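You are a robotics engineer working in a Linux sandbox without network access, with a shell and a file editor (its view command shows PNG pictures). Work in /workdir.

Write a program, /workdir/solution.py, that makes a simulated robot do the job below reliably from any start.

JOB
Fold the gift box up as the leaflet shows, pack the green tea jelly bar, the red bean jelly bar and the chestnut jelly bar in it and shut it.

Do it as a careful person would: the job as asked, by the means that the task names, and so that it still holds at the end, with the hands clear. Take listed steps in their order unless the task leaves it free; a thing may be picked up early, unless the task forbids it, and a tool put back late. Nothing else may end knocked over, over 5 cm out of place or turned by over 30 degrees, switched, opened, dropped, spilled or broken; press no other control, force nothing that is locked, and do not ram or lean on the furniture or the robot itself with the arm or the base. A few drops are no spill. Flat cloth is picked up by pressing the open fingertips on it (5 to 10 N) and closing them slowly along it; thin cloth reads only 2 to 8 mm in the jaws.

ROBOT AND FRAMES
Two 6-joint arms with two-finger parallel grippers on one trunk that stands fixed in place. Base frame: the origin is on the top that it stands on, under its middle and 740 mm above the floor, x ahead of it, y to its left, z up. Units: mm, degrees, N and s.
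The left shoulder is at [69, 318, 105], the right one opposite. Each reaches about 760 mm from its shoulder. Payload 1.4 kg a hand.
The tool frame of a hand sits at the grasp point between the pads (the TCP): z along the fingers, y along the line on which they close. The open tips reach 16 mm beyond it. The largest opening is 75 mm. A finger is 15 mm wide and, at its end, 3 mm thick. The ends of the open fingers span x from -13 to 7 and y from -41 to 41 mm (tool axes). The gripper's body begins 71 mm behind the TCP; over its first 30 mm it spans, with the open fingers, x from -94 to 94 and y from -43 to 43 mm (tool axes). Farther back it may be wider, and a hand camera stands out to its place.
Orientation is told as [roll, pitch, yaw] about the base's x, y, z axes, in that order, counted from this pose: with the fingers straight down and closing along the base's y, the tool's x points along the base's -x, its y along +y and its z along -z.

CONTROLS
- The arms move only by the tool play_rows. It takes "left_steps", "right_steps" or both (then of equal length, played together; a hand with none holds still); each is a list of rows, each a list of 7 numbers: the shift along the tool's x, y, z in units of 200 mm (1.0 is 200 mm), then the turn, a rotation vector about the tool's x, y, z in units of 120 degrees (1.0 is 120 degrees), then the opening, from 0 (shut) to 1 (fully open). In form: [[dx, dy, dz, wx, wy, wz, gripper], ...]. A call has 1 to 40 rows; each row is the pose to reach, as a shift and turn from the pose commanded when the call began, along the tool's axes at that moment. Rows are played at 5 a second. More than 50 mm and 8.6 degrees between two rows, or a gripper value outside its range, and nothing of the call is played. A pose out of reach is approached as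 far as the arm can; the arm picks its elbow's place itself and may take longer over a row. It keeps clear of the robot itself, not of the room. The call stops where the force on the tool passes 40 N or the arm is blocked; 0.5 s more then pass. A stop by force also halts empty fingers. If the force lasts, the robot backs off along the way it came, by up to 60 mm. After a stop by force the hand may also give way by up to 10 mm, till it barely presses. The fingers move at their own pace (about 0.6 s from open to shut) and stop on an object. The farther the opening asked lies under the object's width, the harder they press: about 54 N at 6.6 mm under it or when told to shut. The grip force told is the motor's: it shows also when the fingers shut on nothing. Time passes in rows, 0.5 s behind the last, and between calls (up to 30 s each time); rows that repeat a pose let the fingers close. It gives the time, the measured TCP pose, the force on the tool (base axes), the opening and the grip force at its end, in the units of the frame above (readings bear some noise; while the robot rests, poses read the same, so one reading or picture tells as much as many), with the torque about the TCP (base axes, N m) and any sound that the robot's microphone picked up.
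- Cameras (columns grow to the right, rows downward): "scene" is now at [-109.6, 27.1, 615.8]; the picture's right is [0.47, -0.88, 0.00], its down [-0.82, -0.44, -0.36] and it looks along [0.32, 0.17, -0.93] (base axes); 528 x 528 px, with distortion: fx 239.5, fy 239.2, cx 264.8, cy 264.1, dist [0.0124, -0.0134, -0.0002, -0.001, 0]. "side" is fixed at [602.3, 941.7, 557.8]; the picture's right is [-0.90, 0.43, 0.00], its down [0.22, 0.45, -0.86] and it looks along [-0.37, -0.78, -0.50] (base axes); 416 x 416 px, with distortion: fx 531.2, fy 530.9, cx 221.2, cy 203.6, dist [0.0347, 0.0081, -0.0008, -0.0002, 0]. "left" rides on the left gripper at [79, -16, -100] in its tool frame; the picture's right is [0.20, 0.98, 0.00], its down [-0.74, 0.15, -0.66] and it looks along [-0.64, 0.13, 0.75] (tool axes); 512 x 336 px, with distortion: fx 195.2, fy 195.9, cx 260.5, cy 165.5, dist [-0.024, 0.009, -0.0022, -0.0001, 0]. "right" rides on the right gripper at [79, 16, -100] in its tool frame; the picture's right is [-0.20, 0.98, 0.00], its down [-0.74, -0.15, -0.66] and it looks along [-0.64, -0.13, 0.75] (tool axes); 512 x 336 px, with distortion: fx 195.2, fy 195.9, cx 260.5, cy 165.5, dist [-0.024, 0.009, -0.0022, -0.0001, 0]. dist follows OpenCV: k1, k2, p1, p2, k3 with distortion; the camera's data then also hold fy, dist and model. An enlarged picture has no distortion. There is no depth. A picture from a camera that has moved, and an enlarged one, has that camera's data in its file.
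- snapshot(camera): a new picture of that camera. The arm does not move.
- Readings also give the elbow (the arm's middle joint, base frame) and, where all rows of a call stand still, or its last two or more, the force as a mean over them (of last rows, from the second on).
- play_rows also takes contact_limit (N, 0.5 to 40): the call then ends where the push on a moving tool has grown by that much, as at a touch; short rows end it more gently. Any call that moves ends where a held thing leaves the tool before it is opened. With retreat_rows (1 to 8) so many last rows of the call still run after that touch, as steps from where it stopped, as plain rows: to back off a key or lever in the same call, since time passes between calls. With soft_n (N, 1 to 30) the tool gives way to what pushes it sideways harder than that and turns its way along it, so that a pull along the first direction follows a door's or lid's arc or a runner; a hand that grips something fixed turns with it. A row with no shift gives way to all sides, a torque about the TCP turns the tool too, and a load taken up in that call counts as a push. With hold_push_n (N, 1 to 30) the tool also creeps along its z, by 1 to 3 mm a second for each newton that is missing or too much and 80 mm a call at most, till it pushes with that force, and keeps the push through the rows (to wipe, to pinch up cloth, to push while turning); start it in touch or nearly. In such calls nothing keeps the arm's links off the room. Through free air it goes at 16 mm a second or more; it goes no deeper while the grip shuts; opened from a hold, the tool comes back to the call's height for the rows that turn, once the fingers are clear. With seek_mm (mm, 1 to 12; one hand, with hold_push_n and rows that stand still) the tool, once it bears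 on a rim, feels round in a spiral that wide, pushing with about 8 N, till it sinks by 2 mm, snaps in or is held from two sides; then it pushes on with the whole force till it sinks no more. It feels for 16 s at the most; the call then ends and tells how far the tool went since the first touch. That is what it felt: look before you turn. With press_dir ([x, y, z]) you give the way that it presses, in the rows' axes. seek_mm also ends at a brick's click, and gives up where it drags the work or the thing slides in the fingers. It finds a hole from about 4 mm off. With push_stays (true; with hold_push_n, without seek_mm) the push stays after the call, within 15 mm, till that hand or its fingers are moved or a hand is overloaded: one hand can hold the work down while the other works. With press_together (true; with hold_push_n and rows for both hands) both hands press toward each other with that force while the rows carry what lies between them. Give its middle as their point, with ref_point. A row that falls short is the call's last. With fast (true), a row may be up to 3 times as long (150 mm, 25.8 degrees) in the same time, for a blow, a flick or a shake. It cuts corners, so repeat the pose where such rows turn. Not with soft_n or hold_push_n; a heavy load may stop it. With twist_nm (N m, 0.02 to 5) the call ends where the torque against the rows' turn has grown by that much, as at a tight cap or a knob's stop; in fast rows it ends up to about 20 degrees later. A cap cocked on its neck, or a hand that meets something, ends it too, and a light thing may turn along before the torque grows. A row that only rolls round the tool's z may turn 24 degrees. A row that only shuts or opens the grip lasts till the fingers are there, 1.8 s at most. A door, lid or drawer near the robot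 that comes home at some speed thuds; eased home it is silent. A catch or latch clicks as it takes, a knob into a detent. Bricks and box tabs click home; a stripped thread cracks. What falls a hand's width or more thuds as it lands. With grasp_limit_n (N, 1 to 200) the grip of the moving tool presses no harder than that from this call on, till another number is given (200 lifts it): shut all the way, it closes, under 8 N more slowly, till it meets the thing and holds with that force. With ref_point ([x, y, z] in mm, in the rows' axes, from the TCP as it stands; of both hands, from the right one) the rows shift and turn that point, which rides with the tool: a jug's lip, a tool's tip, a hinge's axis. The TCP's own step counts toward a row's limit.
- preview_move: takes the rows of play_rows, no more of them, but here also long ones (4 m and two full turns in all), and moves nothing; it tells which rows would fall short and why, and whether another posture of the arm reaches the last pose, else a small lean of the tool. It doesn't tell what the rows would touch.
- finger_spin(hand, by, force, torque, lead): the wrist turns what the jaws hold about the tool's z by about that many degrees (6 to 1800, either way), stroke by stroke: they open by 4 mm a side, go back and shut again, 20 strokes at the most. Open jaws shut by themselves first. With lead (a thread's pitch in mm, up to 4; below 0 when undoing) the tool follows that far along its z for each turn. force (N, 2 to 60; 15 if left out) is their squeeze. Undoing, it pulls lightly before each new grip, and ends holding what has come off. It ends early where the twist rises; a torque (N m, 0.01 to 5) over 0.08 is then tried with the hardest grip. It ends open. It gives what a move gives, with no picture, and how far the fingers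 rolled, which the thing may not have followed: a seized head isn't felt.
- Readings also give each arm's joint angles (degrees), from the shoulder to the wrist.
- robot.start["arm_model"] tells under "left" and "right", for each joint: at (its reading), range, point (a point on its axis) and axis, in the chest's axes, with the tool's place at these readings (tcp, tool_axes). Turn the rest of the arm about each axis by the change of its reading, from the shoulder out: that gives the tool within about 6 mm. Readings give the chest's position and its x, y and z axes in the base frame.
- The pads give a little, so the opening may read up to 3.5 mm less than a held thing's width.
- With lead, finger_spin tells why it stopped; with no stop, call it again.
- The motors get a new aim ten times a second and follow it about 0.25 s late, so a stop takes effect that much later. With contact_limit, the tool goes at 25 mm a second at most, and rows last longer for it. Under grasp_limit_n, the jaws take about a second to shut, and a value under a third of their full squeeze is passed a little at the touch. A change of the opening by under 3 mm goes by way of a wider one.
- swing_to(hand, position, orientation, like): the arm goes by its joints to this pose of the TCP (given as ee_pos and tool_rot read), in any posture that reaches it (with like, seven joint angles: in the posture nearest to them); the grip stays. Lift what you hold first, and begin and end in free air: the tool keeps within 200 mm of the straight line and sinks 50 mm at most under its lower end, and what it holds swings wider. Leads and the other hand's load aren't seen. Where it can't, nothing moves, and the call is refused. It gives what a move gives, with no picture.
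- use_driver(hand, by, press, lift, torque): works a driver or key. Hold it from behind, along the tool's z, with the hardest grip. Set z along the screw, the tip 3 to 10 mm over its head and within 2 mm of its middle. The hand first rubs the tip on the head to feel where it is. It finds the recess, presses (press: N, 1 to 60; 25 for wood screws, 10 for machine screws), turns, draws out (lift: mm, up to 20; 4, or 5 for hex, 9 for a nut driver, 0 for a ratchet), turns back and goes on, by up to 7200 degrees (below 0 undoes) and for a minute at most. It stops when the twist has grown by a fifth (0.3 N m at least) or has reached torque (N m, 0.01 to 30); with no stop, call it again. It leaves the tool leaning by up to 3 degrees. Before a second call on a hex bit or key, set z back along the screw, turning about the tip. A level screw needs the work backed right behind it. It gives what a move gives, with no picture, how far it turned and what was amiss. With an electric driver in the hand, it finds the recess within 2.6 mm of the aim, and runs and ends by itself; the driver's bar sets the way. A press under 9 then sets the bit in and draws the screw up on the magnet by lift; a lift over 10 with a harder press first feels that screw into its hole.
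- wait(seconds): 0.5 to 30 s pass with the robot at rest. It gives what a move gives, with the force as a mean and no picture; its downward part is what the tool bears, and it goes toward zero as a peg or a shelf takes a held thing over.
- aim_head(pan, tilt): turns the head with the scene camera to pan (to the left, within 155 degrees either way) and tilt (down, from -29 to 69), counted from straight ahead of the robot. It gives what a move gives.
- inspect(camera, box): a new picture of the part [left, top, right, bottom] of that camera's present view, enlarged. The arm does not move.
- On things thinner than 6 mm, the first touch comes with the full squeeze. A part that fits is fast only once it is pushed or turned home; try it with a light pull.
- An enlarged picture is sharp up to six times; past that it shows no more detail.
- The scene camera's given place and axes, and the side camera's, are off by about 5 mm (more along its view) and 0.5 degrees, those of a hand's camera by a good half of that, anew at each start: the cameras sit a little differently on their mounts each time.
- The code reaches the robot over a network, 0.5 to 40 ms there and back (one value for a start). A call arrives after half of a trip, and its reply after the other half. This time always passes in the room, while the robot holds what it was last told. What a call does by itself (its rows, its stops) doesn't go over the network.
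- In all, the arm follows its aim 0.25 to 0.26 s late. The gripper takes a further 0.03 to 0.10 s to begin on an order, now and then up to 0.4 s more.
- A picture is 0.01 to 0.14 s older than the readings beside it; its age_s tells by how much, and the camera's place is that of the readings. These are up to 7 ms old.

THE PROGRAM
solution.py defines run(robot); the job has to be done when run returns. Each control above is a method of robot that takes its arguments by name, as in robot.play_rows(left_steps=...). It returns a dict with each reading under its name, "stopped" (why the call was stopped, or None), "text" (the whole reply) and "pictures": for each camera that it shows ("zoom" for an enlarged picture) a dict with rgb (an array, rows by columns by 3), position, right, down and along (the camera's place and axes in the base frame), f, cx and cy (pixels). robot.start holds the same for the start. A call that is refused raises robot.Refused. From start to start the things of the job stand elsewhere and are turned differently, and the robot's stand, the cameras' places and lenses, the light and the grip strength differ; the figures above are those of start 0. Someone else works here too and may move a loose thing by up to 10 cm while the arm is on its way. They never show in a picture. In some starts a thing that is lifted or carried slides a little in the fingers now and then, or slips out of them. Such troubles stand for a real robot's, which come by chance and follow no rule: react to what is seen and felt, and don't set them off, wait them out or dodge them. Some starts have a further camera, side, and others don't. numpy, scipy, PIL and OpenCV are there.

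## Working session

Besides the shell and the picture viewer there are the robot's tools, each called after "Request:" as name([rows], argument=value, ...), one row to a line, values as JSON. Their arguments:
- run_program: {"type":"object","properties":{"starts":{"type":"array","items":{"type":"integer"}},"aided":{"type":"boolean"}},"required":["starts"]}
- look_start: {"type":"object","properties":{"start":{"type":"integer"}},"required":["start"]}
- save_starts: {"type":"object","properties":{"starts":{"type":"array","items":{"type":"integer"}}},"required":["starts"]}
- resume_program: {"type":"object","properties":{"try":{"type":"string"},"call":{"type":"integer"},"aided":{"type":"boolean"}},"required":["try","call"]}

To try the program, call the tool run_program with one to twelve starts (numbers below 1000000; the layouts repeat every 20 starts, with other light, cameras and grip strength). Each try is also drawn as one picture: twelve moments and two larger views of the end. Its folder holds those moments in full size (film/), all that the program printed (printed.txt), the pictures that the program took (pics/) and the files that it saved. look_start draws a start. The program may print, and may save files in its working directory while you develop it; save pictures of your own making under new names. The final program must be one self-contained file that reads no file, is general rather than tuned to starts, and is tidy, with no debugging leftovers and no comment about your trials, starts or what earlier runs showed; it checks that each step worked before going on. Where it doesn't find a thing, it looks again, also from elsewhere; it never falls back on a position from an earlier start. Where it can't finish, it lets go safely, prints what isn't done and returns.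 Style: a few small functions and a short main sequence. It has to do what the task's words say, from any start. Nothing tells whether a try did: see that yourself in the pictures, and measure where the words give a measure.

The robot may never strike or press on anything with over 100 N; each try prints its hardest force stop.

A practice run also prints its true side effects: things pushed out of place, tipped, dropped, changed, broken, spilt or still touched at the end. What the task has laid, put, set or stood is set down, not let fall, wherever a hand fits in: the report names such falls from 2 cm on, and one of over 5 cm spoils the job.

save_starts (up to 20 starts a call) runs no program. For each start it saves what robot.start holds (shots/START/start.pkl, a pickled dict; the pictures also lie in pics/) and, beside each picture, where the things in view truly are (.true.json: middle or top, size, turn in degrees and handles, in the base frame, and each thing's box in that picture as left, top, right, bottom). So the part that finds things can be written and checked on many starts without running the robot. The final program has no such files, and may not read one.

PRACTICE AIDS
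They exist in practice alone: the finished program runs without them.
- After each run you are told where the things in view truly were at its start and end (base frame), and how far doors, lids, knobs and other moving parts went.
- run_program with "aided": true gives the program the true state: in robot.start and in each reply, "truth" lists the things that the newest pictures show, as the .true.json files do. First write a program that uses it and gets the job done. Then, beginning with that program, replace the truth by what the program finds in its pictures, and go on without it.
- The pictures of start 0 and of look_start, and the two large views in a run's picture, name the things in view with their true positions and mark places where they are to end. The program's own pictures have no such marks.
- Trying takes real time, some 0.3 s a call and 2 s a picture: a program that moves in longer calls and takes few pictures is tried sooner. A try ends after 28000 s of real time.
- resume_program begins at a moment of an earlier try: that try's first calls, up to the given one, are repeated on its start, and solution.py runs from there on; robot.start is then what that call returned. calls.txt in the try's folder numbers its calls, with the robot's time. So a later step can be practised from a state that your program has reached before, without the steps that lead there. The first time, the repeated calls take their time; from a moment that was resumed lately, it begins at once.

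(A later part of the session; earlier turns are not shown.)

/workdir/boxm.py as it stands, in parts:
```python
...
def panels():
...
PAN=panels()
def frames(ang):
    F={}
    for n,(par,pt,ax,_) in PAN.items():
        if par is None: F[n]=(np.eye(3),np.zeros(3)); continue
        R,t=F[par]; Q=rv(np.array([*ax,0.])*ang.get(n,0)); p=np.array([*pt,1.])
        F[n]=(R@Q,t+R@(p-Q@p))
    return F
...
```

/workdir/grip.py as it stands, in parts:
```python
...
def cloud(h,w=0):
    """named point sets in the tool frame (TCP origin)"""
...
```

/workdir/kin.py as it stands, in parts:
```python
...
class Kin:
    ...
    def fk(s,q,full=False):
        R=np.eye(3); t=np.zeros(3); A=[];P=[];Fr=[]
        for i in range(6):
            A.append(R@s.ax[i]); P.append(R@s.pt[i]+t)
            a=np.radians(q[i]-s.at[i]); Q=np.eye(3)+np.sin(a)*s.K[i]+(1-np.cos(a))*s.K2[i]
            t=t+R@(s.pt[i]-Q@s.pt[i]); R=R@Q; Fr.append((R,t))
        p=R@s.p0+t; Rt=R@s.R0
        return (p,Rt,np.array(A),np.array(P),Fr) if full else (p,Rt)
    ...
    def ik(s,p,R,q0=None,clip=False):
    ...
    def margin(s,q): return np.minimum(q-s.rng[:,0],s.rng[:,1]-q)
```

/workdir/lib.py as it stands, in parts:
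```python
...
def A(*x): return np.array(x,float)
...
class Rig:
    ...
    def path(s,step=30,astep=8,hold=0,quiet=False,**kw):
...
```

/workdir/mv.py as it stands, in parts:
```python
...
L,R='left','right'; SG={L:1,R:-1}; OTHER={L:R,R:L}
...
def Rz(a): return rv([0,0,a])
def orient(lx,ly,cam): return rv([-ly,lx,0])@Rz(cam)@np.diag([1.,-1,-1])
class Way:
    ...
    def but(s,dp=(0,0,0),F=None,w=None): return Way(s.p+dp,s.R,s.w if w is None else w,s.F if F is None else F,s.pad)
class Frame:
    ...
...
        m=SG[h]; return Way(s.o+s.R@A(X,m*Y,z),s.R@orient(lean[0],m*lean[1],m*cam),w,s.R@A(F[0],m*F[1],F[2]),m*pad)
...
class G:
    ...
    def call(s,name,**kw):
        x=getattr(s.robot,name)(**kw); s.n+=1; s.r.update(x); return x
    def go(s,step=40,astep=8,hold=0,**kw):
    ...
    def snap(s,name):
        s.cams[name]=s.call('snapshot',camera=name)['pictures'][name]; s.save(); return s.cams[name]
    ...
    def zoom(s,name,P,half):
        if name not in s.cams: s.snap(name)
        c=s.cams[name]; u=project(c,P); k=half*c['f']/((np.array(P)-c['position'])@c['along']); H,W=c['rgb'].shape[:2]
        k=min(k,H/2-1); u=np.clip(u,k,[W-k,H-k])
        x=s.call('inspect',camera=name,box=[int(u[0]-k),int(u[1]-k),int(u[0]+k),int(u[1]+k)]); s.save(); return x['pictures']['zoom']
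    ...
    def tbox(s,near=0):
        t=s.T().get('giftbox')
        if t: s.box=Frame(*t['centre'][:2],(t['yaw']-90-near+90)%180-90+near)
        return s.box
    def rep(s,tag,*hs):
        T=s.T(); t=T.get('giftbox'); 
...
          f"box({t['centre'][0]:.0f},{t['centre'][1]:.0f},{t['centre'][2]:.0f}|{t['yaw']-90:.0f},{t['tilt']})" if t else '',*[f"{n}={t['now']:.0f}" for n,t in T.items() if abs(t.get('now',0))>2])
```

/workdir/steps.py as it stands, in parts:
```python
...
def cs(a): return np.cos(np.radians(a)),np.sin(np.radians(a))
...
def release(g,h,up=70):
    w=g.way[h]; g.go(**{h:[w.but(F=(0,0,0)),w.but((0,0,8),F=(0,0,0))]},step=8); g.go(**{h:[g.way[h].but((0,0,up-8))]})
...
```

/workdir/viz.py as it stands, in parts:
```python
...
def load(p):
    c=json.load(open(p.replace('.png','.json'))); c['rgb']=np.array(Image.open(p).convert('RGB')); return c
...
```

```bash
cd /workdir; ls; cat mv.py; cat steps.py
```

```text
__pycache__
boxm.py
cal0.pkl
fit.py
fit0.pkl
grip.py
kin.py
lib.py
mv.py
pics
runs
shots
solution.py
start0
steps.py
t1.py
t2.py
t3.py
tmp
viz.py
import numpy as np, pickle
from lib import rv,logR,A,rpy2R,project,short,OFF0,KP
from kin import Kin
np.set_printoptions(precision=1,suppress=True,linewidth=200)
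L,R='left','right'; SG={L:1,R:-1}; OTHER={L:R,R:L}
TIP=A(-3,0,16)
def Rz(a): return rv([0,0,a])
def orient(lx,ly,cam): return rv([-ly,lx,0])@Rz(cam)@np.diag([1.,-1,-1])
class Way:
    def __init__(s,p,R,w=0,F=(0,0,0),pad=0): s.p=np.array(p,float); s.R=R; s.w=w; s.F=np.array(F,float); s.pad=pad; s.t=TIP+A(0,pad*w/2,0)
    def mix(a,b,t): return Way(a.p+(b.p-a.p)*t,a.R@rv(logR(a.R.T@b.R)*t),a.w+(b.w-a.w)*t,a.F+(b.F-a.F)*t,a.pad+(b.pad-a.pad)*t)
    def but(s,dp=(0,0,0),F=None,w=None): return Way(s.p+dp,s.R,s.w if w is None else w,s.F if F is None else F,s.pad)
class Frame:
    def __init__(s,x,y,yaw,z=0): s.o=A(x,y,z); s.R=Rz(yaw); s.yaw=yaw
    def way(s,h,X,Y,z,lean=(0,0),cam=90,w=0,F=(0,0,0),pad=0):
        m=SG[h]; return Way(s.o+s.R@A(X,m*Y,z),s.R@orient(lean[0],m*lean[1],m*cam),w,s.R@A(F[0],m*F[1],F[2]),m*pad)
    def local(s,h,p,point=True): return s.R.T@(p-s.o*point)*A(1,SG[h],1)
class G:
    def __init__(s,robot,off=OFF0,at=None):
        s.robot=robot; s.r=dict(robot.start); s.cams=dict(robot.start.get('pictures',{})); s.off=off
        st=pickle.load(open('/workdir/shots/0/start.pkl','rb')); s.k={h:Kin(st,h) for h in (L,R)}
        s.cmd={}; s.way={}; s.box=Frame(0,0,0); s.sounds=[]
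        for h in (L,R): s.sync(h)
        if at:
            s.cmd,s.way=pickle.load(open(f'/workdir/runs/{at[0]}_start0/st{at[1]}.pkl','rb'))
        s.n=at[1] if at else 0
    def sync(s,h):
        s.cmd[h]=(np.array(s.r[h+'_ee_pos']),rpy2R(s.r[h+'_tool_rot'])); p,Rm=s.true(h)
        s.way[h]=Way(p,Rm,s.way[h].w if h in s.way else s.r[h+'_gripper_width'])
    def q(s,h):
        return s.k[h].ik(np.array(s.r[h+'_ee_pos']),rpy2R(s.r[h+'_tool_rot']),np.array(s.r[h+'_joint angles'])[[0,1,3,4,5,6]])[0]
    def true(s,h,pad=0):
        p,Rm=s.k[h].fk(s.q(h)+s.off[h]); return p+Rm@(TIP+A(0,pad*s.r[h+'_gripper_width']/2,0)),Rm
    def tip(s,h): return s.box.local(h,s.true(h,s.way[h].pad)[0])
    def aim(s,h,w,q0):
        k=s.k[h]; q,e=k.ik(w.p-w.R@w.t,w.R,q0)
        qc=q+np.degrees(k.jac(q)[2].T@np.r_[w.F,np.cross(w.R@w.t,w.F)]/1000/KP)-s.off[h]
        if e>1 or k.margin(qc).min()<0: print('IK!',h,w.p,qc,round(e))
        return k.fk(qc),q
    def call(s,name,**kw):
        x=getattr(s.robot,name)(**kw); s.n+=1; s.r.update(x); return x
    def go(s,step=40,astep=8,hold=0,**kw):
        W={h:[s.way[h]]+list(kw.pop(h)) for h in (L,R) if h in kw}; rows={h:[] for h in W}; q={h:s.q(h) for h in W}
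        N=max(map(len,W.values()))
        for h in W: W[h]+=[W[h][-1]]*(N-len(W[h]))
        for i in range(1,N):
            ends={h:(rows[h][-1][1] if rows[h] else s.cmd[h],s.aim(h,w[i],q[h])[0]) for h,w in W.items()}
            n=int(np.ceil(max(max(.1,(np.linalg.norm(w[i].p-w[i-1].p)+np.linalg.norm(w[i].t-w[i-1].t)+2*np.linalg.norm(w[i].F-w[i-1].F))/step,abs(w[i].w-w[i-1].w)/step,np.linalg.norm(ends[h][1][0]-ends[h][0][0])/45,np.linalg.norm(logR(ends[h][0][1].T@ends[h][1][1]))/min(astep,7.5)) for h,w in W.items())))
            while True:
                seg={h:[(x,s.aim(h,x,q[h])) for x in (w[i-1].mix(w[i],k/n) for k in range(1,n+1))] for h,w in W.items()}
                cc={h:[ends[h][0]]+[c for _,(c,_) in seg[h]] for h in W}
                if all(np.linalg.norm(a[0]-b[0])<49 and np.linalg.norm(logR(a[1].T@b[1]))<8.4 for h in W for a,b in zip(cc[h],cc[h][1:])): break
                n+=1
                if n>60: raise RuntimeError('jump')
            for h in W: rows[h]+=[(x,c) for x,(c,_) in seg[h]]; q[h]=seg[h][-1][1][1]
        for h in W: rows[h]+=[rows[h][-1]]*hold
        N=len(next(iter(rows.values()))); i=0
        while i<N:
            n=min(40,N-i)
            while any(np.linalg.norm(logR(s.cmd[h][1].T@c[1]))>110 for h in W for _,c in rows[h][i:i+n]): n-=1
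            args={}
            for h in W:
                p0,R0=s.cmd[h]
                args[h+'_steps']=[[float(v) for v in (*(R0.T@(p-p0)/200),*(logR(R0.T@Rm)/120),min(1,max(0,x.w/75)))] for x,(p,Rm) in rows[h][i:i+n]]
            x=s.call('play_rows',**args,**kw); i+=n
            for h in W: s.way[h],s.cmd[h]=rows[h][i-1]
            bad=[l for l in x['text'].split('\n') if 'reach' in l or 'sound' in l or 'heard' in l or 'click' in l]
            if bad or x['stopped']: print('!!',bad,x['stopped'])
            fail=x['stopped'] or any('reach' in b for b in bad)
            if fail:
                for h in W: s.sync(h)
            pickle.dump((s.cmd,s.way),open(f'st{s.n}.pkl','wb'))
            if fail: return False
        return True
    def snap(s,name):
        s.cams[name]=s.call('snapshot',camera=name)['pictures'][name]; s.save(); return s.cams[name]
    def save(s): pickle.dump((s.cmd,s.way),open(f'st{s.n}.pkl','wb'))
    def zoom(s,name,P,half):
        if name not in s.cams: s.snap(name)
        c=s.cams[name]; u=project(c,P); k=half*c['f']/((np.array(P)-c['position'])@c['along']); H,W=c['rgb'].shape[:2]
        k=min(k,H/2-1); u=np.clip(u,k,[W-k,H-k])
        x=s.call('inspect',camera=name,box=[int(u[0]-k),int(u[1]-k),int(u[0]+k),int(u[1]+k)]); s.save(); return x['pictures']['zoom']
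    def T(s): return {short(t['name']):t for t in s.r.get('truth',[])}
    def ang(s,n): return s.T().get(n,{}).get('now',-99)
    def tbox(s,near=0):
        t=s.T().get('giftbox')
        if t: s.box=Frame(*t['centre'][:2],(t['yaw']-90-near+90)%180-90+near)
        return s.box
    def rep(s,tag,*hs):
        T=s.T(); t=T.get('giftbox'); 
        print(f"#{s.n} {tag}:",*[f"{h[0]} tip{s.tip(h).round()} F{s.box.local(h,np.array(s.r[h+'_force']),0).round()}"+(f" w{s.r[h+'_gripper_width']:.0f}" if s.way[h].w else '') for h in hs],
          f"box({t['centre'][0]:.0f},{t['centre'][1]:.0f},{t['centre'][2]:.0f}|{t['yaw']-90:.0f},{t['tilt']})" if t else '',*[f"{n}={t['now']:.0f}" for n,t in T.items() if abs(t.get('now',0))>2])
from mv import *
def cs(a): return np.cos(np.radians(a)),np.sin(np.radians(a))
def hold(g,h,X,Y,N=20,lean=(-15,25),cam=90,Fxy=(0,0),via=True):
    W=lambda z,F=(0,0,0): g.box.way(h,X,Y,z,lean,cam,F=F)
    if via: g.go(**{h:[W(70),W(8)]})
    g.go(**{h:[W(0),W(-1,(*Fxy,-N))]},step=8,hold=1)
def release(g,h,up=70):
    w=g.way[h]; g.go(**{h:[w.but(F=(0,0,0)),w.but((0,0,8),F=(0,0,0))]},step=8); g.go(**{h:[g.way[h].but((0,0,up-8))]})
def front(g,h=R):
    B=g.tbox(); o=OTHER[h]
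    W=lambda X,z,F=(0,0,0),lx=0,Y=22,ly=0: B.way(h,X+3,Y,z,(lx,ly),90,0,F)
    g.go(**{h:[W(114,50),W(114,4)]}); g.go(**{h:[W(114,-5,(0,0,-4))]},step=5,hold=1); g.rep('table',h)
    g.go(**{h:[W(107.5,g.tip(h)[2],(-3,0,-3)),W(103,g.tip(h)[2],(-12,0,-2))]},step=8,hold=1); g.rep('edge',h)
    X0,_,z0=g.tip(h)-A(3+51,0,0)
    def edge(a,N=12): c,s=cs(a); return W(X0+51*c,z0+51*s,(-N*c-3*s,0,-N*s+3*c))
    g.go(**{h:[edge(a) for a in (8,16,24,32)]},step=8); g.rep('lift',h)
    got=np.degrees(np.arcsin((g.tip(h)[2]-z0)/51)); g.go(**{h:[edge(32+min(12,32-got))]},step=8); g.rep('lift',h)
    g.go(**{h:[edge(24,3),W(X0+66,z0+16),W(X0+66,z0+2,lx=12,ly=8)]},step=15); g.rep('set',h)
    if g.ang('front')<3: return
    def face(a,N=3.5,r=39):
        c,s=cs(a); lx=np.interp(a,[90,135],[20,10])
        if a<90: return W(X0+51*c,z0+min(51*s-7,39),(-np.interp(a,[20,60],[7,N]),0,np.interp(a,[20,60],[2,0])),np.interp(a,[10,50],[12,20]),ly=np.interp(a,[10,50],[8,22]))
        return W(X0+r*c,z0+2+r*s,(-N*s,0,N*c),lx,ly=22)
    g.go(**{h:[face(a) for a in (10,18,25,35,50,65,80,90,105,120)]},step=10); g.rep('face',h,o)
    g.zoom('side',B.o+A(40,0,0),150)
    for a,N in ((135,3),(142,4),(148,5),(153,7),(157,9),(160,12),(162,16),(164,20)):
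        g.go(**{h:[face(a,N,44)]},step=8,hold=1); g.rep(f'press{a}',h)
        if g.ang('front')>152: break
    g.zoom('side',B.o+A(40,0,0),150)
    g.go(**{h:[face(150,3,45),face(130,2,45),face(110,1,45),face(90,0,45),W(90,45,lx=20,ly=20)]},step=12); g.rep('rest',h)
    release(g,o,25); g.go(**{o:[B.way(o,-30,40,90,(-15,25)),B.way(o,0,170,90,(0,15))]}); g.zoom('side',B.o+A(40,0,0),150); g.rep('rest')
```

```bash
cd /workdir; cat lib.py; cat kin.py; cat boxm.py; cat grip.py; cat viz.py; cat solution.py
```

```text
import numpy as np, json, time
from scipy.spatial.transform import Rotation as Rot
np.set_printoptions(precision=1,suppress=True,linewidth=200)
DOWN=np.diag([-1.,1.,-1.])
HANDS=('left','right')
def rpy2R(rpy): return Rot.from_euler('xyz',rpy,degrees=True).as_matrix()@DOWN
def R2rpy(R): return Rot.from_matrix(R@DOWN).as_euler('xyz',degrees=True)
def rv(v): return Rot.from_rotvec(np.asarray(v,float),degrees=True).as_matrix()
def logR(R): return Rot.from_matrix(R).as_rotvec(degrees=True)
def A(*x): return np.array(x,float)
def project(c,P):
    P=np.asarray(P,float)-np.array(c['position'])
    x=P@np.array(c['right']); y=P@np.array(c['down']); z=P@np.array(c['along'])
    x=x/z;y=y/z
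    if 'dist' in c:
        k1,k2,p1,p2,k3=c['dist']; r=x*x+y*y; k=1+k1*r+k2*r*r+k3*r**3
        x,y=x*k+2*p1*x*y+p2*(r+2*x*x),y*k+p1*(r+2*y*y)+2*p2*x*y
    return np.stack([c['f']*x+c['cx'],c.get('fy',c['f'])*y+c['cy']],-1)
def short(n): return n.replace('gift box ','').replace('left ','R').replace('right ','L').replace(' wall','').replace(' ','')
class Rig:
    def __init__(s,robot):
        s.robot=robot; s.r=robot.start; s.cams=dict(robot.start['pictures'])
        s.cmd={h:(s.pos(h),s.rot(h),min(1,s.r[h+'_gripper_width']/75)) for h in HANDS}
    def pos(s,h): return np.array(s.r[h+'_ee_pos'])
    def rot(s,h): return rpy2R(s.r[h+'_tool_rot'])
    def path(s,step=30,astep=8,hold=0,quiet=False,**kw):
        W={h:[s.cmd[h]]+list(kw.pop(h)) for h in HANDS if h in kw}
        for h,w in W.items():
            for i in range(1,len(w)):
                x=tuple(w[i])+(None,)*3; w[i]=tuple(w[i-1][j] if x[j] is None else x[j] for j in range(3))
        rows={h:[] for h in W}
        for i in range(1,len(next(iter(W.values())))):
            n=int(max(max(1,np.ceil(np.linalg.norm(w[i][0]-w[i-1][0])/step),np.ceil(np.linalg.norm(logR(w[i-1][1].T@w[i][1]))/astep)) for w in W.values()))
            for h,w in W.items():
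                a,b=w[i-1],w[i]; d=logR(a[1].T@b[1])
                rows[h]+=[(a[0]+(b[0]-a[0])*k/n,a[1]@rv(d*k/n),b[2]) for k in range(1,n+1)]
        for h in W: rows[h]+=[rows[h][-1]]*hold
        N=len(next(iter(rows.values()))); i=0
        while i<N:
            n=min(40,N-i)
            while any(np.linalg.norm(logR(s.cmd[h][1].T@x[1]))>110 or np.abs(s.cmd[h][1].T@(x[0]-s.cmd[h][0])).max()>600 for h in W for x in rows[h][i:i+n]): n-=1
            args={}
            for h in W:
                p0,R0,_=s.cmd[h]
                args[h+'_steps']=[[float(x) for x in (*(R0.T@(p-p0)/200),*(logR(R0.T@R)/120),g)] for p,R,g in rows[h][i:i+n]]
            s.r=s.robot.play_rows(**args,**kw)
            for h in W: s.cmd[h]=rows[h][i+n-1]
            i+=n
            bad=[l for l in s.r['text'].split('\n') if 'reach' in l or 'sound' in l or 'heard' in l]
            if bad: print('!!',bad)
            if s.r['stopped'] or any('reach' in b for b in bad):
                for h in W: s.cmd[h]=(s.pos(h),s.rot(h),s.cmd[h][2])
                break
        if not quiet:
            for h in W: s.show(h)
        return s.r
    def move(s,h,p=None,R=None,g=None,**kw): return s.path(**{h:[(p,R,g)]},**kw)
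    def show(s,h):
        r=s.r
        print(f"t={r['clock']:.0f}",h[0],'cmd',s.cmd[h][0],'d',s.pos(h)-s.cmd[h][0],logR(s.rot(h)@s.cmd[h][1].T),'F',r[h+'_force'],'w',r[h+'_gripper_width'],r['stopped'] or '')
    def snap(s,name):
        x=s.robot.snapshot(camera=name); s.r={**s.r,**x}; s.cams[name]=x['pictures'][name]; return s.cams[name]
    def zoom(s,name,P,half):
        c=s.cams[name]; u=project(c,P); k=half*c['f']/((np.array(P)-c['position'])@c['along']); H,W=c['rgb'].shape[:2]
        k=min(k,H/2-1); u=np.clip(u,k,[W-k,H-k])
        s.r={**s.r,**s.robot.inspect(camera=name,box=[int(u[0]-k),int(u[1]-k),int(u[0]+k),int(u[1]+k)])}; return s.r['pictures']['zoom']
    def truth(s):
        T=s.r.get('truth',[])
        print('   T',*[f"box{t['centre']} {t['yaw']-90:.0f} tilt{t['tilt']}" for t in T if t['name']=='gift box'],*[f"{short(t['name'])}={t['now']:.0f}" for t in T if t.get('now')])
from kin import Kin
KP=A(80,80,80,10,10,10)
class Cal(Rig):
    """poses are true fingertip poses"""
    def __init__(s,robot,off):
        Rig.__init__(s,robot); import pickle
        st=pickle.load(open('/workdir/shots/0/start.pkl','rb')); s.k={h:Kin(st,h) for h in HANDS}; s.off=off
    def q(s,h): return np.array(s.r[h+'_joint angles'])[[0,1,3,4,5,6]]
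    def true(s,h,tip=A(0,0,16)):
        q,_=s.k[h].ik(s.pos(h),s.rot(h),s.q(h)); p,R=s.k[h].fk(q+s.off[h]); return p+R@tip,R
    def aim(s,h,p,R,g,F=None,tip=A(0,0,16)):
        k=s.k[h]; q,e=k.ik(p-R@tip,R,[60,10,110,60,90,0])
        if e>1 or k.margin(q).min()<0: print('IK!',h,p,q)
        if F is not None: q=q+np.degrees(k.jac(q)[2].T@np.r_[F,np.cross(R@tip,F)]/1000/KP)
        return (*k.fk(q-s.off[h]),g)
    def ang(s,n): return {short(t['name']):t.get('now') for t in s.r['truth']}.get(n,-99)
OFF0={'left':A(-.81,.32,.99,-.6,-1.74,-2.05),'right':A(-.55,1.69,.03,1,.84,-4.41)}
import numpy as np
from scipy.spatial.transform import Rotation as Rot
J=[0,1,3,4,5,6]
def skew(a): return np.array([[0,-a[2],a[1]],[a[2],0,-a[0]],[-a[1],a[0],0]])
class Kin:
    def __init__(s,start,h):
        m=start['arm_model'][h]; c=np.array(start['chest position'])
        s.at=np.array(m['at'])[J]; s.ax=np.array(m['axis'])[J]; s.ax/=np.linalg.norm(s.ax,axis=1)[:,None]
        s.pt=np.array(m['point'])[J]+c; s.rng=np.array(m['range'])[J]
        s.p0=np.array(m['tcp'])+c; s.R0=Rot.from_matrix(np.array(m['tool_axes']).T).as_matrix()
        s.K=[skew(a) for a in s.ax]; s.K2=[k@k for k in s.K]
    def fk(s,q,full=False):
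        R=np.eye(3); t=np.zeros(3); A=[];P=[];Fr=[]
        for i in range(6):
            A.append(R@s.ax[i]); P.append(R@s.pt[i]+t)
            a=np.radians(q[i]-s.at[i]); Q=np.eye(3)+np.sin(a)*s.K[i]+(1-np.cos(a))*s.K2[i]
            t=t+R@(s.pt[i]-Q@s.pt[i]); R=R@Q; Fr.append((R,t))
        p=R@s.p0+t; Rt=R@s.R0
        return (p,Rt,np.array(A),np.array(P),Fr) if full else (p,Rt)
    def jac(s,q):
        p,R,A,P,_=s.fk(q,True)
        return p,R,np.vstack([np.cross(A,p-P).T,A.T])
    def ik(s,p,R,q0=None,clip=False):
        q=np.array(s.at if q0 is None else q0,float)
        for it in range(60):
            pc,Rc,Jm=s.jac(q)
            e=np.r_[p-pc,200*Rot.from_matrix(R@Rc.T).as_rotvec()]
            if np.linalg.norm(e)<0.05: break
            Jm[3:]*=200
            d=np.degrees(np.linalg.solve(Jm.T@Jm+25*np.eye(6),Jm.T@e))
            q=q+d*min(1,20/np.abs(d).max())
            if clip: q=np.clip(q,s.rng[:,0],s.rng[:,1])
        return q,np.linalg.norm(e)
    def margin(s,q): return np.minimum(q-s.rng[:,0],s.rng[:,1]-q)
import numpy as np
from lib import rv
def mirror(P): return [(u,-v) for u,v in P]
# flat outline of each panel in the box frame (u toward front wall, v left); hinge point, hinge axis (+ = folding up), parent
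def panels():
    P={}
    P['base']=(None,None,None,[(56,95.5),(-56,95.5),(-56,-95.5),(56,-95.5)])
    P['front']=('base',(56,0),(0,-1),[(56,93),(107.5,93),(107.5,10.5),(100,7.5),(97,0),(100,-7.5),(107.5,-10.5),(107.5,-93),(56,-93)])
    P['back']=('base',(-56,0),(0,1),[(-56,93),(-107.5,93),(-107.5,-93),(-56,-93)])
    P['lid']=('back',(-107.5,0),(0,1),[(-107.5,88),(-216,88),(-216,-88),(-107.5,-88)])
    P['tuck']=('lid',(-216,0),(0,1),[(-216,83),(-241,83),(-252,80),(-260,72),(-263,61),(-263,-61),(-260,-72),(-252,-80),(-241,-83),(-216,-83)])
    for n,s in (('L',1),('R',-1)):
        f=lambda Q:[(u,s*v) for u,v in Q]
        P['fear'+n]=('front',(0,93*s),(s,0),f([(58,93),(58,141),(62,144.5),(90.5,144.5),(104,120),(106,93)]))
        P['bear'+n]=('back',(0,93*s),(s,0),f([(-58,93),(-58,141),(-62,144.5),(-90.5,144.5),(-104,120),(-106,93)]))
        P['outer'+n]=('base',(0,95.5*s),(s,0),f([(56.5,95.5),(56.5,147),(-56.5,147),(-56.5,95.5)]))
        P['top'+n]=('outer'+n,(0,147*s),(s,0),f([(54,147),(53.7,152),(-53.7,152),(-54,147)]))
        P['inner'+n]=('top'+n,(0,152*s),(s,0),f([(53.7,152),(51,202),(-51,202),(-53.7,152)]))
        P['wing'+n]=('lid',(0,88*s),(s,0),f([(-109.5,88),(-110.5,94),(-114,101),(-121,109),(-131,117),(-143,124.5),(-155,131),(-196,131),(-212,88)]))
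    return P
PAN=panels()
def frames(ang):
    F={}
    for n,(par,pt,ax,_) in PAN.items():
        if par is None: F[n]=(np.eye(3),np.zeros(3)); continue
        R,t=F[par]; Q=rv(np.array([*ax,0.])*ang.get(n,0)); p=np.array([*pt,1.])
        F[n]=(R@Q,t+R@(p-Q@p))
    return F
def outlines(ang,x,y,yaw,z=2.):
    Rb=rv([0,0,yaw]); c=np.array([x,y,0.])
    return {n:(np.array([[u,v,z] for u,v in PAN[n][3]])@R.T+t)@Rb.T+c for n,(R,t) in frames(ang).items()}
import numpy as np
def boxpts(x,y,z,d=6):
    g=[np.linspace(a,b,max(2,int(abs(b-a)/d)+1)) for a,b in (x,y,z)]
    P=np.stack(np.meshgrid(*g,indexing='ij'),-1); m=np.zeros(P.shape[:3],bool); m[[0,-1]]=1; m[:,[0,-1]]=1; m[:,:,[0,-1]]=1
    return P[m]
def cloud(h,w=0):
    """named point sets in the tool frame (TCP origin)"""
    C={}
    for n,s in (('f+',1),('f-',-1)):
        P=[]
        for z in np.arange(16,-72,-3.):
            x0=np.interp(-z,[-16,20,45,55,71],[-10,-42,-75,-92,-92]); t=np.interp(-z,[-16,50,71],[3,24,24]); x1=np.interp(-z,[-16,0,71],[4,6,6])
            P.append(boxpts((x0,x1),(s*w/2,s*(w/2+t)),(z,z),4))
        C[n]=np.vstack(P)
    C['body']=boxpts((-94,4),(-43,43),(-101,-71))
    a=np.linspace(0,6.28,30); C['motor']=np.vstack([np.c_[-44+31*np.cos(a),31*np.sin(a),a*0+z] for z in np.arange(-101,-230,-8)])
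    y=-16 if h=='left' else 16
    C['cam']=np.vstack([boxpts((72,104),(y-15,y+15),(-128,-96)),boxpts((-10,75),(y-6,y+6),(-130,-112))])
    return C
import numpy as np, json, cv2, sys, glob
from PIL import Image
def load(p):
    c=json.load(open(p.replace('.png','.json'))); c['rgb']=np.array(Image.open(p).convert('RGB')); return c
def project(c,P):
    P=np.asarray(P,float)-np.array(c['position'])
    x=P@np.array(c['right']); y=P@np.array(c['down']); z=P@np.array(c['along'])
    x=x/z;y=y/z
    if 'dist' in c:
        k1,k2,p1,p2,k3=c['dist']; r=x*x+y*y; k=1+k1*r+k2*r*r+k3*r**3
        x,y=x*k+2*p1*x*y+p2*(r+2*x*x),y*k+p1*(r+2*y*y)+2*p2*x*y
    return np.stack([c['f']*x+c['cx'],c.get('fy',c['f'])*y+c['cy']],-1)
def tile(paths,out,cols=3,h=528):
    ims=[np.array(Image.open(p).convert('RGB')) if isinstance(p,str) else p for p in paths]
    ims=[cv2.resize(i,(int(i.shape[1]*h/i.shape[0]),h),interpolation=cv2.INTER_AREA if i.shape[0]>h else cv2.INTER_CUBIC) for i in ims]
    for i,p in zip(ims,paths):
        if isinstance(p,str): cv2.putText(i,p.split('/')[-1][:-4],(4,16),0,0.5,(255,255,0),1)
    rows=[np.hstack(ims[i:i+cols]) for i in range(0,len(ims),cols)]
    W=max(r.shape[1] for r in rows)
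    Image.fromarray(np.vstack([np.pad(r,((0,0),(0,W-r.shape[1]),(0,0))) for r in rows])).save(out)
if __name__=='__main__':
    d=sorted(glob.glob('runs/*'))[-1] if sys.argv[1]=='last' else glob.glob('runs/'+sys.argv[1]+'*')[0]
    cols=int(sys.argv[2]); h=int(sys.argv[3])
    ps=[p for p in sorted(glob.glob(d+'/pics/*.png')) if '/000_' not in p]
    if len(sys.argv)>4: ps=eval('ps['+sys.argv[4]+']')
    print(d,len(ps)); tile(ps,'tmp/a.png',cols,h)
def overlay(c,polys,k=2,col=(255,0,255)):
    im=cv2.resize(c['rgb'],None,fx=k,fy=k,interpolation=cv2.INTER_CUBIC)
    for P in polys:
        Q=np.vstack([np.linspace(P[i],P[(i+1)%len(P)],6) for i in range(len(P))])
        if (((Q-c['position'])@np.array(c['along']))<10).any(): continue
        cv2.polylines(im,[np.int32((project(c,Q)*k+(k-1)/2)*16)],True,col,1,cv2.LINE_AA,4)
    return im
import sys; sys.path.insert(0,'/workdir')
from steps import *
def run(robot):
    g=G(robot,at=('026',12)); g.call('inspect',camera='scene',box=[200,120,300,220]); front(g)
```

View /workdir/start0/pics/000_scene.png

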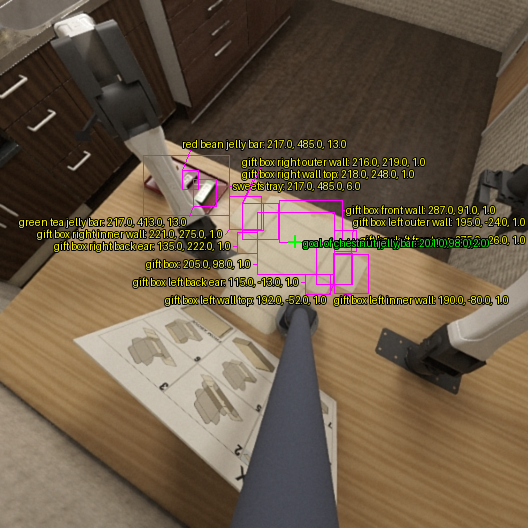

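```bash
cd /workdir; cat > chk.py <<'E'
"""offline clearance check: gripper cloud against card panels. Work frame: X toward lid, box yaw = frame yaw+180"""
from mv import *
import boxm, grip, cv2
st=pickle.load(open('/workdir/shots/0/start.pkl','rb')); K={h:Kin(st,h) for h in (L,R)}
def polydist(P,poly):
    poly=np.array(poly,float); a=poly; b=np.roll(poly,-1,0); d=b-a
    t=np.clip(((P[:,None]-a)*d).sum(-1)/(d*d).sum(-1),0,1); D=np.linalg.norm(P[:,None]-a-t[...,None]*d,axis=-1).min(1)
    c=((a[:,1]>P[:,1:2])!=(b[:,1]>P[:,1:2]))&(P[:,:1]<a[:,0]+(P[:,1:2]-a[:,1])*d[:,0]/np.where(d[:,1]==0,1e-9,d[:,1]))
    return np.where(c.sum(1)%2,0,D)
def pts(h,w):
    C={n:(P-w.t)@w.R.T+w.p for n,P in grip.cloud(h,w.w).items()}
    q,e=K[h].ik(w.p-w.R@w.t,w.R,A(-50*SG[h],40,90,60,90,0))
    J=K[h].fk(q,True)[3]
    return C,q,e,J
def check(tag,ways,ang,B,turned=True,lim=8,skip=6):
    Rb=Rz(B.yaw+180*turned); F=boxm.frames(ang); out=[]; CC={}
    for h,w in ways.items():
        C,q,e,J=pts(h,w); CC[h]=C; m=K[h].margin(q)
        out.append(f'{h[0]} q{q.round()}'+(' IKFAIL' if e>1 or m.min()<3 else ''))
        for n,P in C.items():
            P=P[np.linalg.norm(P-w.p,axis=1)>skip+8]
            T=P[P[:,0]<335]
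            if len(T) and T[:,2].min()<3: out.append(f'{n}-table {T[:,2].min():.0f}')
            Q=(P-B.o)@Rb
            for pn,(Rp,t) in F.items():
                X=(Q-t)@Rp; near=np.abs(X[:,2]-1)<lim+1
                if near.any():
                    d=np.hypot(polydist(X[near,:2],boxm.PAN[pn][3]),X[near,2]-1)-1
                    if d.min()<lim: out.append(f'{n}-{pn} {d.min():.0f}')
    if len(ways)==2:
        from scipy.spatial import cKDTree
        a=np.vstack(list(CC[L].values())); b=np.vstack(list(CC[R].values())); out.append(f'hands {cKDTree(a).query(b)[0].min():.0f}')
    print(tag,*out,sep=' | ')
E
cat > t4.py <<'E'
from chk import *
from steps import cs
B=Frame(240,0,0)
for h in (R,):
  for th,r,Y,z0,lean,cam in [(-8,115,160,0,(0,60),90),(-8,115,100,0,(0,60),90),(-8,115,100,0,(0,60),-90),(-8,115,100,0,(0,60),0),(-8,115,100,0,(0,60),180),(30,110,100,0,(10,60),180),(60,100,90,0,(20,55),180),(90,90,80,0,(25,45),180),(120,80,60,0,(20,30),180),(150,70,40,0,(10,20),180),(30,110,100,0,(10,60),0),(60,100,90,0,(20,55),0),(90,90,80,0,(25,45),0),(120,80,60,0,(20,30),0),(150,70,40,0,(10,20),0),(90,90,80,0,(25,45),90),(120,80,60,0,(20,30),90),(150,70,40,0,(10,20),90)]:
    c,s=cs(th); w=B.way(h,56+r*c+4*s,Y,r*s-4*c,lean,cam)
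    check(f'{th} {lean} {cam}',{h:w},{'front':82,'back':max(th,0)},B,lim=3)
E
python3 t4.py
```

```text
-8 (0, 60) 90 | r q[  0.  29. 112.  38.  30. -89.]
-8 (0, 60) 90 | r q[ 10.  27. 117.  19.  32. -70.] | f+-wingL -1 | f--wingL -1
-8 (0, 60) -90 | r q[  4.  39. 117.  18.  30.  97.] | f+-wingL -1 | f--wingL -1
-8 (0, 60) 0 | r q[   8.   26.  129.   11.   31. -165.] IKFAIL | f+-table -8 | f+-wingL 2 | f--wingL -1 | body-table -14
-8 (0, 60) 180 | r q[  6.  39. 105.  25.  31.  12.] | f+-wingL -1 | f--wingL 2
30 (10, 60) 180 | r q[ 7. 37. 91. 56. 29.  4.] | f+-wingL -1 | f--wingL -1
60 (20, 55) 180 | r q[10. 34. 89. 72. 33.  2.] | f+-wingL -1 | f--wingL -1
90 (25, 45) 180 | r q[16. 27. 95. 73. 40.  9.] | f+-lid 1 | f+-wingL -0 | f--lid 1 | f--wingL -1
120 (20, 30) 180 | r q[ 27.  18. 104.  63.  54.  26.]
150 (10, 20) 180 | r q[ 39.  12. 112.  51.  68.  40.]
30 (10, 60) 0 | r q[   7.   20.  115.   49.   29. -175.] IKFAIL | f+-wingL -1 | f--wingL -1
60 (20, 55) 0 | r q[  11.   16.  109.   69.   33. -177.] IKFAIL | f+-wingL -1 | f--wingL -1
90 (25, 45) 0 | r q[  18.    9.  112.   73.   40. -168.] IKFAIL | f+-lid 1 | f+-wingL -1 | f--lid -1 | f--wingL -1
120 (20, 30) 0 | r q[  34.    0.  118.   62.   54. -146.] IKFAIL | f+-lid -1 | f+-wingL -1 | f--lid -1 | f--tuck 1 | f--wingL -1
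150 (10, 20) 0 | r q[  50.   -3.  125.   48.   70. -129.] IKFAIL | f+-lid 2
90 (25, 45) 90 | r q[ 22.  19.  97.  74.  39. -73.] | f+-lid 2 | f+-wingL -0
120 (20, 30) 90 | r q[ 35.  12. 104.  63.  54. -54.]
150 (10, 20) 90 | r q[ 48.   9. 111.  51.  69. -40.]
```

```bash
cd /workdir; cat >> steps.py <<'E'

def park(g,h,Y=170,X=0): g.go(**{h:[g.way[h].but((0,0,max(0,80-g.way[h].p[2])),F=(0,0,0)),Frame(230,0,0).way(h,X,Y+60,110,(0,20),90,g.way[h].w)]})
def tyaw(g):
    T=g.T(); t=T['giftbox']; return t['centre'][0],t['centre'][1],t['yaw']-90
def carry(g,h,a,b,cam,v=35):
    """pinch the front wall with the box at pose a, slide it to pose b"""
    def W(p,z,w,u=58):
        F=Frame(*p); return Way(F.o+F.R@A(u,v,z),F.R@orient(0,0,cam),w)
    g.go(**{h:[W(a,85,36),W(a,22,36)]})
    g.go(**{h:[W(a,22,0)]},hold=2); g.rep('pinch',h)
    n=int(abs(b[2]-a[2])/7+1); a=np.array(a,float); b=np.array(b,float)
    g.go(**{h:[W(a+(b-a)*k/n,22,0) for k in range(1,n+1)]},hold=1); g.rep('turned',h)
    g.go(**{h:[W(b,22,36)]},hold=1); g.go(**{h:[W(b,85,36)]})
def look(g,cam='scene',half=190):
    g.zoom(cam,g.box.o+A(0,0,30),half)
E
cat > solution.py <<'E'
import sys; sys.path.insert(0,'/workdir')
from steps import *
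def run(robot):
    g=G(robot,at=('030',26)); g.call('inspect',camera='scene',box=[200,120,300,220]); B=g.tbox(); g.rep('s',R,L)
    w=g.way[R]
    g.go(right=[w.but((8,0,8),F=(0,0,0)),w.but((30,0,20),F=(0,0,0)),w.but((60,0,25),F=(0,0,0))],step=12); g.rep('rest',R)
    release(g,L,40); park(g,R); 
    g.call('aim_head',pan=0,tilt=69); g.snap('scene'); look(g)
    a=tyaw(g); print(a)
    carry(g,L,a,(235,0,112),90); look(g); a=tyaw(g); print(a); a=(a[0],a[1],(a[2]-112+90)%180-90+112)
    F=Frame(*a)
    g.go(left=[Way(g.way[L].p,F.R@orient(0,0,c),36) for c in (30,-30,-90)])
    carry(g,L,a,(240,0,180),-90); g.tbox(); park(g,L); look(g); look(g,'side'); g.rep('end')
E
```

```text
(no output)
```

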